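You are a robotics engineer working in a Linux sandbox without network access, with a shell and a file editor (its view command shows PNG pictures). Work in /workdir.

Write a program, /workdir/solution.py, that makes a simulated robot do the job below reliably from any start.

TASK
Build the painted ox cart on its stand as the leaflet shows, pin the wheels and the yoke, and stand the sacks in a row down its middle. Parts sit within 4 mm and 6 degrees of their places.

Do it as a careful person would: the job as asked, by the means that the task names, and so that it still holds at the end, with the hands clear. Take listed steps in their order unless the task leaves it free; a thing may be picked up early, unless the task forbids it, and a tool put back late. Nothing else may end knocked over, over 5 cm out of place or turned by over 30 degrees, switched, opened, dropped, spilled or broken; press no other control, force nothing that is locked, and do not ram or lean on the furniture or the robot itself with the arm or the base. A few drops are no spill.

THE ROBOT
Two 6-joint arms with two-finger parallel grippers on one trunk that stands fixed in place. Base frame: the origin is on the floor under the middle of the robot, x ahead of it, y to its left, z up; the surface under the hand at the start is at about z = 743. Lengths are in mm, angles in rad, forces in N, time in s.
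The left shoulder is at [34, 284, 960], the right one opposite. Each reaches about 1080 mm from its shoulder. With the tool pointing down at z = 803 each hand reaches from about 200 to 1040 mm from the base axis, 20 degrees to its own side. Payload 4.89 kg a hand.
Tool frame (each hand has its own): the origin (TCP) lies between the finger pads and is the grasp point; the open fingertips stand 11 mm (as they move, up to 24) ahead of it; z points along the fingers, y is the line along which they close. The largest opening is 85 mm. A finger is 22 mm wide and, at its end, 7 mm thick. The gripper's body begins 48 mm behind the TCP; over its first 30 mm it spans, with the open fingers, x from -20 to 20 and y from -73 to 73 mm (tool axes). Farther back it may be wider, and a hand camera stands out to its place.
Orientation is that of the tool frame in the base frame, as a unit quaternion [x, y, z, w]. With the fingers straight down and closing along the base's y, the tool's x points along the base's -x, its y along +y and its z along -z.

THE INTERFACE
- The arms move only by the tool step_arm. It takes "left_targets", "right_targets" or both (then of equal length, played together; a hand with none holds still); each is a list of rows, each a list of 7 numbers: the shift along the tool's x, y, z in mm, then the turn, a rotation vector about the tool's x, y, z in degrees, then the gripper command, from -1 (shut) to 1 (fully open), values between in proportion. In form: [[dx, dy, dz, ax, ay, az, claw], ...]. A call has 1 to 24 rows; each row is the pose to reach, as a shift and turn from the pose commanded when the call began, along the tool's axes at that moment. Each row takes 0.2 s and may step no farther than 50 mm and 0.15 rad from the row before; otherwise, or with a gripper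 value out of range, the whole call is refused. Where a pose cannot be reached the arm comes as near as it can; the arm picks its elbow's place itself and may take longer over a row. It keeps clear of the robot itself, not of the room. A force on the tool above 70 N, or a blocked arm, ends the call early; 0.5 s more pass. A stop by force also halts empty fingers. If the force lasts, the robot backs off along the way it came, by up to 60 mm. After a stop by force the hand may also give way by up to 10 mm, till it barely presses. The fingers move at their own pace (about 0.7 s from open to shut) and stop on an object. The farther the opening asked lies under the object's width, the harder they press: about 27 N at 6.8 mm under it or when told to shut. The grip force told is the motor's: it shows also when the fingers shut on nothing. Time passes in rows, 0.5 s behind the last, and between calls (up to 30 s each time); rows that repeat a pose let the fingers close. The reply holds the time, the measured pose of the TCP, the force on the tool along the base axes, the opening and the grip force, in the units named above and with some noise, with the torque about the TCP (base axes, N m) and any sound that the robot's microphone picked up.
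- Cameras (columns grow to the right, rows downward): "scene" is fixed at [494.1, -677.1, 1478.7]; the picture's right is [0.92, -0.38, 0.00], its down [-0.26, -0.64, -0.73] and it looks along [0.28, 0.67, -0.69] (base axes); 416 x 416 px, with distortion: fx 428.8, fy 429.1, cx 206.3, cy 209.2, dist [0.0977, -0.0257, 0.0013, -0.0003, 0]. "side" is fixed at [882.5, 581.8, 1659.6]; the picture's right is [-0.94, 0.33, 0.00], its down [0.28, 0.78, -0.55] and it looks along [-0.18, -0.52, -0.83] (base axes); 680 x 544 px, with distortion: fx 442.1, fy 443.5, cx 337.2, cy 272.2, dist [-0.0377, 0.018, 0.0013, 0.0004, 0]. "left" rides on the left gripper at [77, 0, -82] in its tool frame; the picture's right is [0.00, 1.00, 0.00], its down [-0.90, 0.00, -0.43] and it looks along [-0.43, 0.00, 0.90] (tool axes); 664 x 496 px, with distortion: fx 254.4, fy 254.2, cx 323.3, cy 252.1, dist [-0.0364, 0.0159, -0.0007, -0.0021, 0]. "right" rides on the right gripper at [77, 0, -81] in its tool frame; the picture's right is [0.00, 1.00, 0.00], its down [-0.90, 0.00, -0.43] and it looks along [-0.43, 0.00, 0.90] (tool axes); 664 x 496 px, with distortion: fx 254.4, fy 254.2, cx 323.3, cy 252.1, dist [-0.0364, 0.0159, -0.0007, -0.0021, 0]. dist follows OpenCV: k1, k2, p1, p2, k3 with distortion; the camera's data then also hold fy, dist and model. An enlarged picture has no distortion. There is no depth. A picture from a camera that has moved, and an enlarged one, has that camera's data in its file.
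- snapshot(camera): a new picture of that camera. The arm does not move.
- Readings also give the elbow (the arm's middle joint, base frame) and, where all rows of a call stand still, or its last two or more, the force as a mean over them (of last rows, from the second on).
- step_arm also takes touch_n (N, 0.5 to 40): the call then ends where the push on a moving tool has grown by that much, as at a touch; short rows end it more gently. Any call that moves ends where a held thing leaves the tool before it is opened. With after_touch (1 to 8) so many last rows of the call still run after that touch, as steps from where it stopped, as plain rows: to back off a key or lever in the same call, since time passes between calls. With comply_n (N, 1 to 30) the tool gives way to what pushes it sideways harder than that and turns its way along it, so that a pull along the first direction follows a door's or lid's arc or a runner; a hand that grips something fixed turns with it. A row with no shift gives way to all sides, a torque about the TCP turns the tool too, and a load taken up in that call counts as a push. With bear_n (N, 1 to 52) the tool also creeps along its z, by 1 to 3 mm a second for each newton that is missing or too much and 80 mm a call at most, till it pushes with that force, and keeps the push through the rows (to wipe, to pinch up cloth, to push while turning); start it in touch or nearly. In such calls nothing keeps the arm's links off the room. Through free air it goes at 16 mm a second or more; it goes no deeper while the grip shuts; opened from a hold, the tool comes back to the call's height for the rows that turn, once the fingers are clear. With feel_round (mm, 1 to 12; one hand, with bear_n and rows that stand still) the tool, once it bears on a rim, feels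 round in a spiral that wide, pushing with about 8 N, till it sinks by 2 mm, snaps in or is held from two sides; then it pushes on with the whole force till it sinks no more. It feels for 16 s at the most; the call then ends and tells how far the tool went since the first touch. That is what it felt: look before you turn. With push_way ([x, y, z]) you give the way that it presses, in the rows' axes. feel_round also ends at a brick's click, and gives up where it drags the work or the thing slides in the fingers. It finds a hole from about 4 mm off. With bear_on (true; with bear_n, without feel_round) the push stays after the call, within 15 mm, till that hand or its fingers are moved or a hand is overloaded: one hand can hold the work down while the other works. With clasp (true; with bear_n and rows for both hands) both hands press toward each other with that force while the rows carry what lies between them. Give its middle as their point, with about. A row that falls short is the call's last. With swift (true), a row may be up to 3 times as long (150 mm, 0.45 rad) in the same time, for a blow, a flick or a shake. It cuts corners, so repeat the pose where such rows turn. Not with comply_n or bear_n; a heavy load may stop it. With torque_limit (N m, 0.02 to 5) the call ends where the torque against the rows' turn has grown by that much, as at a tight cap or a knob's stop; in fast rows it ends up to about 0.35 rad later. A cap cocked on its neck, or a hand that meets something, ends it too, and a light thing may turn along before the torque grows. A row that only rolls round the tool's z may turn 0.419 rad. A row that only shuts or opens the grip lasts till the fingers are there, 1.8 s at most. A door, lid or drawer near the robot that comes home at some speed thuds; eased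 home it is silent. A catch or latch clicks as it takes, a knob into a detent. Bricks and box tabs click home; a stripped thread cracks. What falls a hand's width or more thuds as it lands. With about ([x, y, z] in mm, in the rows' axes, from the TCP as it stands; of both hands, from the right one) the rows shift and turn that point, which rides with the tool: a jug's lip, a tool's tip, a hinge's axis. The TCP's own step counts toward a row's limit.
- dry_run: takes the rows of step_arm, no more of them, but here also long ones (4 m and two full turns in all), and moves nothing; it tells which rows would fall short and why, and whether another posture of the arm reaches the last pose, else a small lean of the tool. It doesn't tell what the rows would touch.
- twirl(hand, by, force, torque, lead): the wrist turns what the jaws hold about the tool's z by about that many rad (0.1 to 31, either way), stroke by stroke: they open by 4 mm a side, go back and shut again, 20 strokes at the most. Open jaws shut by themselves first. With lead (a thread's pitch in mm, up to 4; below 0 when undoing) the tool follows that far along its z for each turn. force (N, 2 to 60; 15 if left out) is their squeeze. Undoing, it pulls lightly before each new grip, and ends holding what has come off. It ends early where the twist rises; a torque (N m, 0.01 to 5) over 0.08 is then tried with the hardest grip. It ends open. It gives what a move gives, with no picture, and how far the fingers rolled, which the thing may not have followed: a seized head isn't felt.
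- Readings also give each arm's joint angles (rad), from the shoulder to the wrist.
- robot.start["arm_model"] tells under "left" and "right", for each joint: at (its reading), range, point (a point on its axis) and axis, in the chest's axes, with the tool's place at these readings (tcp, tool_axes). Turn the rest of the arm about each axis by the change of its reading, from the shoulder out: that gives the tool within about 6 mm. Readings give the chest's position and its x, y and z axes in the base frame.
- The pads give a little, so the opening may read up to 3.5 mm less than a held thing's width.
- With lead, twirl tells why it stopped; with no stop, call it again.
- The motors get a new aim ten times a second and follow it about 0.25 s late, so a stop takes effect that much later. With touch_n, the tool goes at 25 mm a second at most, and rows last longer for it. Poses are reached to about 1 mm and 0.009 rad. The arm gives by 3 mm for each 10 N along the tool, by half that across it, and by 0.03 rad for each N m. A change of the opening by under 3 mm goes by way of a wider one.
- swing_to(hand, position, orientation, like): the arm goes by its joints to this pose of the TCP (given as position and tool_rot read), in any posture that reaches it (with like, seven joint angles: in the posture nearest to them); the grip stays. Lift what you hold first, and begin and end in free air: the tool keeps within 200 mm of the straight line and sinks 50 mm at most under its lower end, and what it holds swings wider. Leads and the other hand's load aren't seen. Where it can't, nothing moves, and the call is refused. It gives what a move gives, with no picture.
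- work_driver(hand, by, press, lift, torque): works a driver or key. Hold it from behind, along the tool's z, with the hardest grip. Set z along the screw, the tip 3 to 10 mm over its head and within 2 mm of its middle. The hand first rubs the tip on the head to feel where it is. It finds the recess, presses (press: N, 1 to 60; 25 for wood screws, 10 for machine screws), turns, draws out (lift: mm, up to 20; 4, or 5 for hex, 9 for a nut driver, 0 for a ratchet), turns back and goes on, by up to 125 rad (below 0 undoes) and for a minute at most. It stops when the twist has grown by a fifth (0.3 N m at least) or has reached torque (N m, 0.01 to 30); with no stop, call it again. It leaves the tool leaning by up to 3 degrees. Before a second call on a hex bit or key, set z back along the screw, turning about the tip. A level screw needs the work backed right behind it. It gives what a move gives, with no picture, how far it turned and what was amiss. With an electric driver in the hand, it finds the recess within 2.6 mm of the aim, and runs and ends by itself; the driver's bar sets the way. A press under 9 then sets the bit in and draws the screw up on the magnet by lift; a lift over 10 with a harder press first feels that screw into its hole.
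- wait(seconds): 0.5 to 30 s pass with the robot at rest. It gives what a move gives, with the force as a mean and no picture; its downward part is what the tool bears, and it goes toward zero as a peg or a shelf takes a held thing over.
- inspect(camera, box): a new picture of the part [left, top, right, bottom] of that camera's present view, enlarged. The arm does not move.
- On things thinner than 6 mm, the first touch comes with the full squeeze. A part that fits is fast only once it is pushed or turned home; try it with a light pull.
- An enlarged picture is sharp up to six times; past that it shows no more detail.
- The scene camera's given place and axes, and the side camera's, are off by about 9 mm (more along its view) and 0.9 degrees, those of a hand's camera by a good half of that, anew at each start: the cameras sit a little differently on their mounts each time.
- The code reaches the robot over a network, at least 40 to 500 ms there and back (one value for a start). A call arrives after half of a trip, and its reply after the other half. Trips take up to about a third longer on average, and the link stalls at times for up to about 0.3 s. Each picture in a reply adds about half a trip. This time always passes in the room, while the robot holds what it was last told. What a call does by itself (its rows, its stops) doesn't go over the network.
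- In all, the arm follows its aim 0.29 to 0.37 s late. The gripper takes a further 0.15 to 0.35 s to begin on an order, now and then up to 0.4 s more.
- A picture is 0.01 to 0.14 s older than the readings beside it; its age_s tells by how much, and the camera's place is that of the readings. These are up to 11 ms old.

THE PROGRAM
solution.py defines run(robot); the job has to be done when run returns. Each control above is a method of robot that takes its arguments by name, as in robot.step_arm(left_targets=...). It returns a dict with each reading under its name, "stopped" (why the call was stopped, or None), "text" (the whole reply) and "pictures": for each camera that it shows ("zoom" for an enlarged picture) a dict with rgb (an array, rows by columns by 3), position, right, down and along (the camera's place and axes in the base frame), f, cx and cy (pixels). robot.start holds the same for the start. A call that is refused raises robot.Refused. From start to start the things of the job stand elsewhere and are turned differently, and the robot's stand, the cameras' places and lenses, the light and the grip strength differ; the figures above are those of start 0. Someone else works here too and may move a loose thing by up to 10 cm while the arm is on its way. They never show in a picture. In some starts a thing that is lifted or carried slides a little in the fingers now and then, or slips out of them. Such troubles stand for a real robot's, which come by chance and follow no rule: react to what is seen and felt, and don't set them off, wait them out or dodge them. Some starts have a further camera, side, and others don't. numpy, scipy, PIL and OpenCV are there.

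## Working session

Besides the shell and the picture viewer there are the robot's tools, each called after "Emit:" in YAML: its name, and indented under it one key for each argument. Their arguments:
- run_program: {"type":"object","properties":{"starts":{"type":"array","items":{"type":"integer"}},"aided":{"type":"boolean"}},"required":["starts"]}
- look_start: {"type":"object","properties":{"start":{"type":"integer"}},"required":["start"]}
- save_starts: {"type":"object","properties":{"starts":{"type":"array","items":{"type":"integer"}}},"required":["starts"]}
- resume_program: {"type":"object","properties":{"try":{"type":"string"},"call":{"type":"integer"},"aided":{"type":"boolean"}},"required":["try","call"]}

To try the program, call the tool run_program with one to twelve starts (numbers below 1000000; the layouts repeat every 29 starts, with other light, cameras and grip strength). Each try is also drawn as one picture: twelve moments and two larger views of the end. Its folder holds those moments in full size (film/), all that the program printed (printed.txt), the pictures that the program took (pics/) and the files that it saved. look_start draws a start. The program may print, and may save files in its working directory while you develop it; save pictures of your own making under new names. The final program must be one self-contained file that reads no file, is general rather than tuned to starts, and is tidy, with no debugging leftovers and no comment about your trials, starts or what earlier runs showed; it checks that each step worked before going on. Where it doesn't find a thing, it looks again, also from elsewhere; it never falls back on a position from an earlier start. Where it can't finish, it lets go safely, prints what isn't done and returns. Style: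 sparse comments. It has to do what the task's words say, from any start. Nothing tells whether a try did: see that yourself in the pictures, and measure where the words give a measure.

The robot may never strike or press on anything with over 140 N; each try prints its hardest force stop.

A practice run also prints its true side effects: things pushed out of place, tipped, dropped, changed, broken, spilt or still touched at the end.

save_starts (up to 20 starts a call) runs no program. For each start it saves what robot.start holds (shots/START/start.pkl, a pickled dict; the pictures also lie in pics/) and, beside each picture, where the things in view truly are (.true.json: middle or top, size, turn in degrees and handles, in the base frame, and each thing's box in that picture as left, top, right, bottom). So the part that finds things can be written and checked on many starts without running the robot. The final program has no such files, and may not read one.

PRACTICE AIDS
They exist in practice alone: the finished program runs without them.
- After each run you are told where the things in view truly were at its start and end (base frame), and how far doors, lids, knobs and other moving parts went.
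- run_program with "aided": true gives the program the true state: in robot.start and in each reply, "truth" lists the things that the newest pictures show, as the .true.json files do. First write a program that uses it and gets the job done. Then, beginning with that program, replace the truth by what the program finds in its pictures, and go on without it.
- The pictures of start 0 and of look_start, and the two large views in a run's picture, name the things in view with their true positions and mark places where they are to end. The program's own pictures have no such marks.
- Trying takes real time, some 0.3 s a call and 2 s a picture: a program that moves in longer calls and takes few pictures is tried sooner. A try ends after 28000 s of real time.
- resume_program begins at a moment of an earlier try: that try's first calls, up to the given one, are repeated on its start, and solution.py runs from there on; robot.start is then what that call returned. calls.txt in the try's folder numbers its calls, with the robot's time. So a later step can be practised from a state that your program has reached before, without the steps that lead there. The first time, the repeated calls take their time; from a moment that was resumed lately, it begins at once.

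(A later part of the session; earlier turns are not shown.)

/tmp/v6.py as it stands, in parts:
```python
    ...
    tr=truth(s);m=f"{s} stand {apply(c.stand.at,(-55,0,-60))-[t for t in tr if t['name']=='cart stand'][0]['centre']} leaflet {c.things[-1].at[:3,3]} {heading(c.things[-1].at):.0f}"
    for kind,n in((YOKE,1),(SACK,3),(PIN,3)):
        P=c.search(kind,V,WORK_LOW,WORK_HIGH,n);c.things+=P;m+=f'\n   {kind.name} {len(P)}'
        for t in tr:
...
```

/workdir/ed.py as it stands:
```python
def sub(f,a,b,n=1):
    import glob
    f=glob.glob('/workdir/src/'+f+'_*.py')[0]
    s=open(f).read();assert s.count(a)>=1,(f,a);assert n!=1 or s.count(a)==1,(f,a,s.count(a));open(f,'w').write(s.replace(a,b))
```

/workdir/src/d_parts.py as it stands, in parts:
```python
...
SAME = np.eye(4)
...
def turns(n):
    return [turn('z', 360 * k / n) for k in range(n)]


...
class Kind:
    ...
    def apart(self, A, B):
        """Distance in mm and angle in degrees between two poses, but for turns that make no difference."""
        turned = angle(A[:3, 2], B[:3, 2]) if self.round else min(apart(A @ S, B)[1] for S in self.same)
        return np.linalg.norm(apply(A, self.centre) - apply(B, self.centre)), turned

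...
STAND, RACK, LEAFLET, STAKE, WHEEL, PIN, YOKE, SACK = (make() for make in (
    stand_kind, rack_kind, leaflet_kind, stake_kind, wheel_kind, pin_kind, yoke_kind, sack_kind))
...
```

View /tmp/a.png

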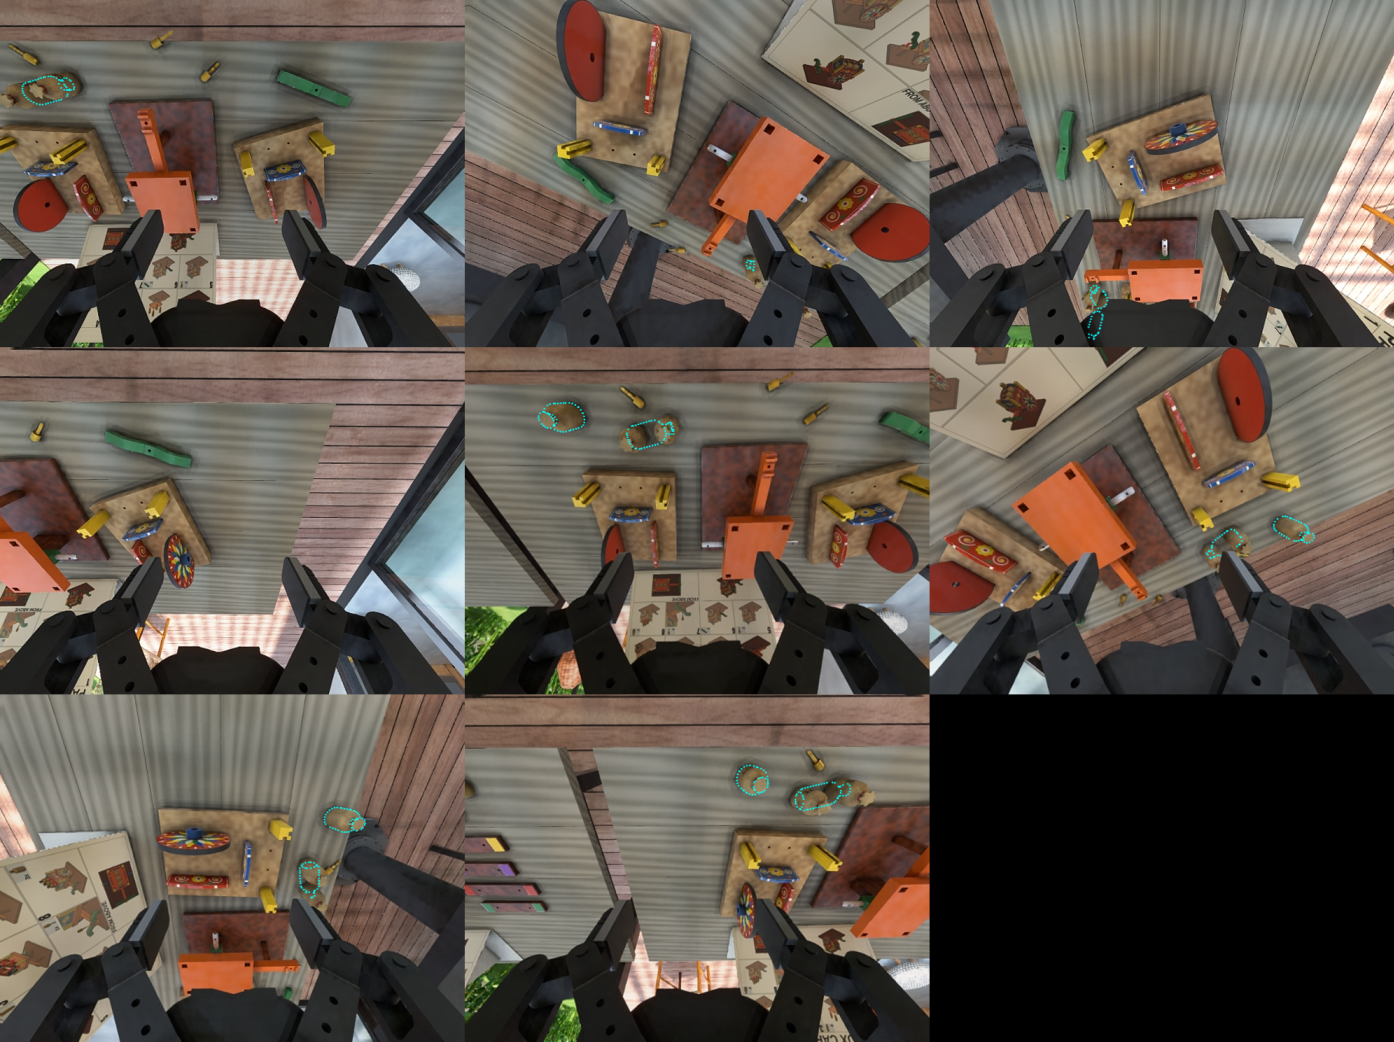

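```bash
cd /workdir; for d in runs/013* runs/014*; do echo "## $d"; grep -n -B30 "left the tool" $d/notes.txt | grep -E "==|left the tool" | cut -c1-150 | grep -B1 "left the tool" | grep -v '^--'; done; echo; for d in runs/014*; do echo "## $d"; grep -A12 " drag " $d/notes.txt | grep -E " drag |looked for" | cut -c1-150 | head -14; done
```

```text
## runs/013_start1
## runs/013_start12
41-159 344s == gate left 0.76 [732 154 789] -> [568 -79 891] z [-0 -0 -1] [0 -0 -1] 6 6 0
44:169 371s STOP stopped in row 9 (left hand): the held thing left the tool; the commanded pose is now the measured one
108-390 822s == yoke right 2.54 [584 196 757] -> [817 -104 850] z [-0.06 -0.25 -0.97] [-0.03 -0.26 -0.97] 6 6 0
111:403 861s STOP stopped in row 7 (right hand): the held thing left the tool; the commanded pose is now the measured one
## runs/013_start5
73-279 617s == wheel left 2.15 [831 254 816] -> [828 46 828] z [0.01 -0.64 -0.77] [0.01 -0.64 -0.77] 6 6 0
76:286 638s STOP stopped in row 6 (left hand): the held thing left the tool; the commanded pose is now the measured one
## runs/013_start8
## runs/014_start2
## runs/014_start20
## runs/014_start21
532-1362 3517s == wheel left 1.7 True [885 210 780] -> [837 65 828] z [0.36 -0.44 -0.82] 6 2
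535:1370 3532s STOP stopped in row 2 (left hand): the held thing left the tool; the commanded pose is now the measured one
635-1571 4002s == pin left 22.25 False [930 160 750] -> [827 -98 843] z [0.25 0.23 -0.94] 6 60
639:1582 4050s STOP stopped in row 8 (left hand): the held thing left the tool; the commanded pose is now the measured one
## runs/014_start3

## runs/014_start2
454 1115s drag [-0 -50 0] [-0 -50 -16.3] [-0.5 -0.4 1.1]
465 1138s looked for side [[971 -73 794] [0.46 0.37 -0.81] [0.83 44 -1.59]]
494 1216s drag [-74 -43 0] [-73 -42 -0] [0.5 0.1 3.3]
502 1232s looked for side [[776 -434 746] [-0.09 -1 0] [3.05 1.67 -0.28]]
1112 2795s drag [-21.65 12.5 0] [-21.1 12.1 -0.3] [1.5 -0.8 4.2]
1123 2817s looked for sack [[763 -142 763] [-1 0.04 -0] [2.16 -8.1 0.05]]
1128 2838s drag [-21.65 12.5 0] [-20.1 12.5 0.5] [1.9 0 4.6]
1139 2863s looked for sack [[744 -137 763] [-1 0.04 -0] [2.75 -7.95 -0.24]]
1144 2880s drag [-21.65 12.5 0] [-20.1 10.2 -1.5] [4.3 -6.3 7.8]
1151 2892s looked for sack [[725 -123 763] [-1 -0.02 0] [2.44 1.55 0.16]]
1156 2909s drag [21.65 -12.5 0] [21.7 -11.7 -2.1] [0.4 -0.3 -0.7]
1167 2931s looked for sack [[732 -126 763] [-1 -0.05 -0] [-14.81 9.47 0.28]]
1172 2951s drag [-25 0 0] [-24.4 0.5 -0.7] [0 -0.6 0.7]
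1183 2976s looked for sack [[732 -126 763] [-1 -0.05 -0.01] [25.4 -0.09 -0.64]]
## runs/014_start20
157 412s drag [43 -74 0] [43 -73 -15.7] [-0.6 0.4 -0.5]
166 432s looked for stake [[801 -361 785] [-0.39 0.92 -0] [-26.62 48 0.34]]
1744 4994s drag [-0 -85 0] [-0.1 -83 -20.4] [0 5 4.4]
1777 5107s drag [-0 -85 0] [0.4 -84 -21.1] [-0.6 3 4]
1805 5199s drag [-0 -85 0] [0.3 -84 -21.4] [0.3 2.7 5.1]
## runs/014_start21
249 638s drag [25 -43 0] [25.3 -43 -1.7] [0.2 -0.2 1.1]
259 660s looked for stake [[961 149 754] [0.94 0.35 -0] [-2.31 6.85 -0.12]]
1779 4626s drag [43 -74 0] [42 -73 -11.6] [-2.1 3.5 4.3]
1791 4661s looked for pin [[659 -15.35 760] [-0.65 0.65 -0.4] [-48 86 -4.91]]
1795 4679s drag [-0 -50 0] [0.1 -50 -11.4] [0.4 0 -0.4]
1807 4712s looked for pin [[911 183 749] [-0.95 -0.32 -0] [2.02 42 -0.29]]
## runs/014_start3
149 367s drag [-50 0 0] [-50 0.3 -0.2] [1.4 0.2 3.1]
159 387s looked for stake [[771 -172 753] [0.98 -0.19 -0] [18.24 0.75 0.04]]
165 410s drag [-25 0 0] [-23.8 0.4 0] [1.7 0.2 4.4]
174 431s looked for stake [[752 -171 753] [0.98 -0.19 -0] [5.76 0.92 0.09]]
180 454s drag [-25 0 0] [-24.9 -0 0.2] [0.8 0.3 4.1]
187 467s looked for stake [[733 -170 753] [0.98 -0.19 -0] [5.75 0.51 -0.23]]
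495 1260s drag [-85 0 0] [-84 -0.1 -0.9] [1.5 -0.1 3.9]
508 1292s looked for side [[788 -173 754] [0.03 0.93 0.35] [4.8 -0.71 -1]]
512 1305s drag [-25 0 0] [-24.2 0.1 -0.2] [1.5 -0.5 3.8]
519 1320s looked for side [[766 -173 754] [0.03 0.94 0.35] [3.1 0.22 -0.08]]
523 1334s drag [-25 0 0] [-24.5 -0.3 -0.2] [4 -0.1 5.5]
530 1349s looked for side [[742 -173 753] [0.03 0.94 0.34] [0.54 -0.18 -0.59]]
535 1366s drag [25 0 0] [24.5 -0.3 0.2] [-2.3 -0.3 5.9]
543 1382s looked for side [[762 -174 753] [0.03 0.94 0.34] [-4.69 -0.78 0.26]]
```

```bash
cd /workdir; cp -r src src_015a; cat > /tmp/e1.py <<'E'
from ed import sub
sub('f','''        groups = [(np.tile(SAME, (n, 1, 1)), False)] + [(np.array([yaw @ T for yaw in turns(200)]), True) for T in rests]
        groups[0][0][:, :3, :3] = Rotation.random(n, random_state=0).as_matrix()
        starts = [(T, False) for T in guesses]
        for poses, flat in groups:
''','''        groups = [np.tile(SAME, (n, 1, 1))] + [np.array([yaw @ T for yaw in turns(200)]) for T in rests]
        groups[0][:, :3, :3] = Rotation.random(n, random_state=0).as_matrix()
        starts = [(T, 0) for T in guesses]
        for flat, poses in enumerate(groups):
''')
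sub('f','''            for score, T, (_, flat) in sorted(zip(scores, poses, starts), key=lambda option: -option[0] - 0.05 * option[2][1]):
                if len(options) < keep and all(np.any(np.greater(kind.apart(T, other), (kind.radius / 8, 12)))
                                               for _, other, rests in options if rests == flat):
                    options.append((score, T, flat))
            starts = [option[1:] for option in options] + [(options[0][1] @ twin, False) for twin in kind.twins]
''','''            for score, T, (_, flat) in sorted(zip(scores, poses, starts), key=lambda option: -option[0] - 0.05 * bool(option[2][1])):
                unlike = [np.any(np.greater(kind.apart(T, other), (kind.radius / 8, 12))) for _, other, group in options if group == flat]
                if not unlike or len(options) < keep and all(unlike):
                    options.append((score, T, flat))
            starts = [option[1:] for option in options] + [(options[0][1] @ twin, 0) for twin in kind.twins]
''')
sub('f','"""The best poses (score, pose, whether it rests flat) of a part near seed, each unlike the others."""','"""The best poses (score, pose, flat) of a part near seed, all unlike; flat numbers its ways to rest, 0 for none."""')
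sub('g','''        return (support + 0.7 * match + 0.06 * flat - min(0.03 * amiss, 0.3)) * np.clip(match / 0.12, 0, 1), part''',
'''        quality = support + 0.7 * match + 0.06 * bool(flat) - min(0.03 * amiss, 0.3)
        return quality * np.clip(match / 0.12, 0, 1) * min(support / 0.4, 1), part''')
sub('g','''            for kind, count in ((YOKE, 1), (SACK, 3), (PIN, 3)):
                missing''','''            for kind, count in 2 * ((YOKE, 1), (SACK, 3), (PIN, 3)):
                missing''')
E
./py /tmp/e1.py; sed -i 's/for kind,n in((YOKE,1),(SACK,3),(PIN,3)):/for kind,n in((YOKE,1),(SACK,3),(PIN,3)):/; s/P=c.search(kind,V,WORK_LOW,WORK_HIGH,n);c.things+=P;/P=c.search(kind,V,WORK_LOW,WORK_HIGH,n);c.things+=P;Q=c.search(kind,V,WORK_LOW,WORK_HIGH,n-len(P)) if len(P)<n else [];c.things+=Q;P+=Q;/' /tmp/v6.py
(./py st.py all 0 > /tmp/r0.txt 2>&1; ./py /tmp/v6.py 2 0 1 3 5 > /tmp/s0.txt 2>&1) & (./py st.py all 1 > /tmp/r1.txt 2>&1; ./py /tmp/v6.py 7 11 12 20 21 > /tmp/s1.txt 2>&1); wait; cat /tmp/r0.txt /tmp/r1.txt; cat /tmp/s0.txt /tmp/s1.txt | cut -c1-170
```

```text
20:1386 pin w8 new 298.6/71 264.5/15 | old 208.5/0 293.0/36 | 5s
21:0321 gate w3 new 3.0/90 | old 1.0/4 280.5/105 | 3s
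21:0397 side w3 new - | old 138.1/103 37.6/41 | 4s
21:0433 side w8 new 5.2/30 | old 26.1/41 | 5s
21:0538 side w8 new 10.5/26 | old - | 4s
new, old, all [50 40 55]
2:0344 side w3 new 44.2/81 | old 40.4/40 | 5s
20:0483 wheel w8 new 2.8/13 | old 35.3/152 | 2s
20:1358 pin w3 new - | old 218.5/8 | 2s
21:0411 side c2 new 1.9/98 | old - | 4s
21:0518 side w3 new 24.7/0 | old - | 3s
3:0944 wheel w3 new 6.3/5 | old 7.3/5 280.0/48 | 1s
new, old, all [48 32 54]
2 stand [0.99 1.07 0.  ] leaflet [1010.63 -108.08  743.01] 1
   yoke 1 [ 0.21  1.15 -0.09] 0
   sack 3 [ 0.96  1.48 -0.01] 0
   pin 3 [ 1.08  1.61 -0.01] 0 [0.01 1.87 0.05] 1 [ 0.88  1.94 -0.04] 0 13.5 11.2
0 stand [-0.94 -1.47  0.01] leaflet [994.12  48.16 743.  ] 2
   yoke 1 [ 0.18 -0.77 -0.17] 0
   sack 3 [-0.35 -1.23 -0.03] 0
   pin 3 [-0.59 -1.17 -0.01] 0 [-0.92 -1.4   0.22] 0 [-0.73 -1.1   0.01] 1 13.2 10.8
1 stand [-1.11  0.39  0.  ] leaflet [1007.04    8.16  743.  ] 2
   yoke 1 [-1.07  0.56 -0.2 ] 0
   sack 3 [-1.83  0.9  -0.  ] 0
   pin 3 [-1.42 -0.32  0.74] 0 [-1.06 -0.7  -1.41] 5 [-1.21  0.79 -0.01] 0 13.7 12.1
3 stand [-1.21  0.92  0.02] leaflet [968.16  56.44 743.  ] 5
   yoke 1 [-0.99  1.01 -0.16] 0
   sack 3 [-0.94  0.87 -0.02] 0
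   pin 3 [-0.65  0.5   0.4 ] 0 [-0.79  0.55  0.58] 5 [-1.49  0.82  0.53] 4 13.1 11.8
5 stand [0.03 0.43 0.  ] leaflet [952.55 -43.2  743.01] 3
   yoke 1 [-0.54  1.24 -0.1 ] 0
   sack 3 [-0.5   0.86 -0.36] 2
   pin 3 [-0.58  0.95  0.37] 1 [-0.7   0.67  0.32] 0 [-0.43  0.51  0.01] 1 13.0 11.8
7 stand [-0.88  1.28  0.01] leaflet [1015.29   76.34  743.01] 1
   yoke 1 [-0.4   0.89 -0.15] 0
   sack 3 [-0.43  0.97 -0.04] 0
   pin 3 [-0.2   2.04  0.02] 1 [-0.41  2.   -0.11] 0 [-0.75  2.14  0.01] 1 13.8 12.0
11 stand [0.44 0.14 0.01] leaflet [997.79 112.2  743.01] 5
   yoke 1 [ 0.76 -0.74 -0.15] 0
   sack 3 [ 0.84 -0.07 -0.01] 0
   pin 3 [ 0.55 -0.69  0.04] 0 [1.03 0.09 0.32] 0 [ 0.41 -1.08 -0.53] 9 13.6 11.9
12 stand [-0.51 -1.12  0.02] leaflet [1003.87  -80.68  743.01] -1
   yoke 1 [ 0.2  -1.74 -0.15] 0
   sack 3 [-0.47 -1.59 -0.01] 0
   pin 3 [ 0.02 -2.58 -0.01] 0 [-0.84 -1.69  0.72] 0 [-0.38 -1.29 -0.65] 0 13.4 11.5
20 stand [-0.13 -0.85  0.02] leaflet [1014.51  -43.94  743.01] -2
   yoke 1 [-1.54 -1.4  -0.17] 0
   sack 3 [-0.29 -1.39 -0.01] 0
   pin 3 [-0.42 -1.16  0.02] 0 [-0.19 -1.76 -0.1 ] 0 [-0.62 -1.33  0.43] 7 13.9 12.2
21 stand [ 0.78 -0.83 -0.  ] leaflet [1016.14   -3.23  743.  ] -1
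   yoke 1 [ 1.09 -0.48 -0.04] 0
   sack 3 [ 1.17  0.12 -0.01] 0
   pin 3 [ 0.83 -0.73  0.01] 0 [ 0.55 -0.55 -0.12] 0 [ 1.42 -1.7   0.39] 7 12.9 12.4
```

```bash
cd /workdir; grep -h "sight stake" runs/013*/notes.txt runs/014*/notes.txt | awk '{print $1,$5,$6,$7,$8}' | tr '\n' ';' | cut -c1-2500; echo; grep -h "sight \(side\|gate\|wheel\|sack\|yoke\)" runs/013*/notes.txt runs/014*/notes.txt | awk '{a[$4]=a[$4]" "$5} END{for(k in a) print k, a[k]}' | tr -d '[]'
```

```text
37 [0.9 0.72 0.6 0.78];60 [0.89 0.77 0.67 0.76];85 [0.9 0.7 0.58 0.74];111 [0.93 0.73 0.61 0.77];36 [0.94 0.82 0.7 0.81];63 [0.91 0.73 0.65 0.8];86 [0.89 0.69 0.57 0.71];113 [0.96 0.77 0.55 0.66];36 [0.87 0.7 0.61 0.73];62 [0.95 0.77 0.72 0.84];87 [0.94 0.75 0.62 0.77];110 [0.93 0.72 0.5 0.65];38 [0.91 0.78 0.73 0.8];61 [0.78 0.66 0.6 0.67];86 [0.91 0.73 0.6 0.75];113 [0.98 0.69 0.58 0.8];39 [0.87 0.73 0.64 0.74];72 [0.96 0.84 0.77 0.82];95 [0.9 0.81 0.77 0.83];122 [0.93 0.79 0.69 0.8];147 [0.97 0.72 0.58 0.78];200 [0.93 0.86 0.82 0.83];229 [0.97 0.92 0.91 0.93];38 [0.97 0.76 0.62 0.78];61 [0.93 0.74 0.65 0.79];85 [0.97 0.79 0.64 0.8];105 [0.91 0.71 0.56 0.71];130 [0.94 0.75 0.64 0.76];168 [0.88 0.79 0.78 0.81];201 [0.91 0.73 0.62 0.75];223 [0.9 0.67 0.42 0.55];41 [0.77 0.62 0.59 0.69];64 [0.76 0.63 0.57 0.61];88 [0.76 0.64 0.59 0.63];122 [0.85 0.69 0.58 0.67];155 [0.87 0.74 0.73 0.81];188 [0.69 0.65 0.62 0.63];213 [0.6 0.71 0.79 0.7];222 [0.8 0.75 0.61 0.69];261 [0.95 0.9 0.9 0.92];39 [0.93 0.78 0.72 0.8];62 [0.88 0.73 0.62 0.71];83 [0.92 0.73 0.59 0.74];109 [0.9 0.74 0.62 0.73];190 [1 0.87 0.88 0.95];

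side  0.94 0.86 0.9 0.91 0.87 0.91 0.89 0.92 0.26 0.86 0.81 1.01 0.78 0.87 0.97 0.7 0.78 0.26 0.86 0.86 0.51
yoke  0.95 0.96 0.96 0.68 0.92 0.69 0.75 0.87 0.6 0.99 0.65
wheel  0.74 0.81 0.71 0.87 0.88 0.92 0.27 0.87 0.79 0.95 0.81 0.95 0.75 0.88 0.3 0.93 0.65 0.31 0.74 0.83 0.68 0.75 0.72 0.8 0.82 0.95 0.83 0.36 0.36 0.49 0.36 0.38 0.37 0.71
sack  0.63 0.59 0.59 0.57 0.36 0.29 0.48 0.62 0.58 0.39 0.7 0.55 0.57 0.55 0.14 0.6 0.62 0.55 0.54 0.61 0.53 0.49 0.61 0.66 0.62 0.6 0.58 0.6 0.61 0.56 0.51 0.62 0.52 0.61 0.57 0.68 0.59 0.6
gate  0.87 0.89 0.96 0.95 0.37 0.91 0.91 0.82 0.95 0.86 0.95 0.9 0.89 0.32 0.86 0.99 0.88 0.67 0.63 0.77 0.94
```

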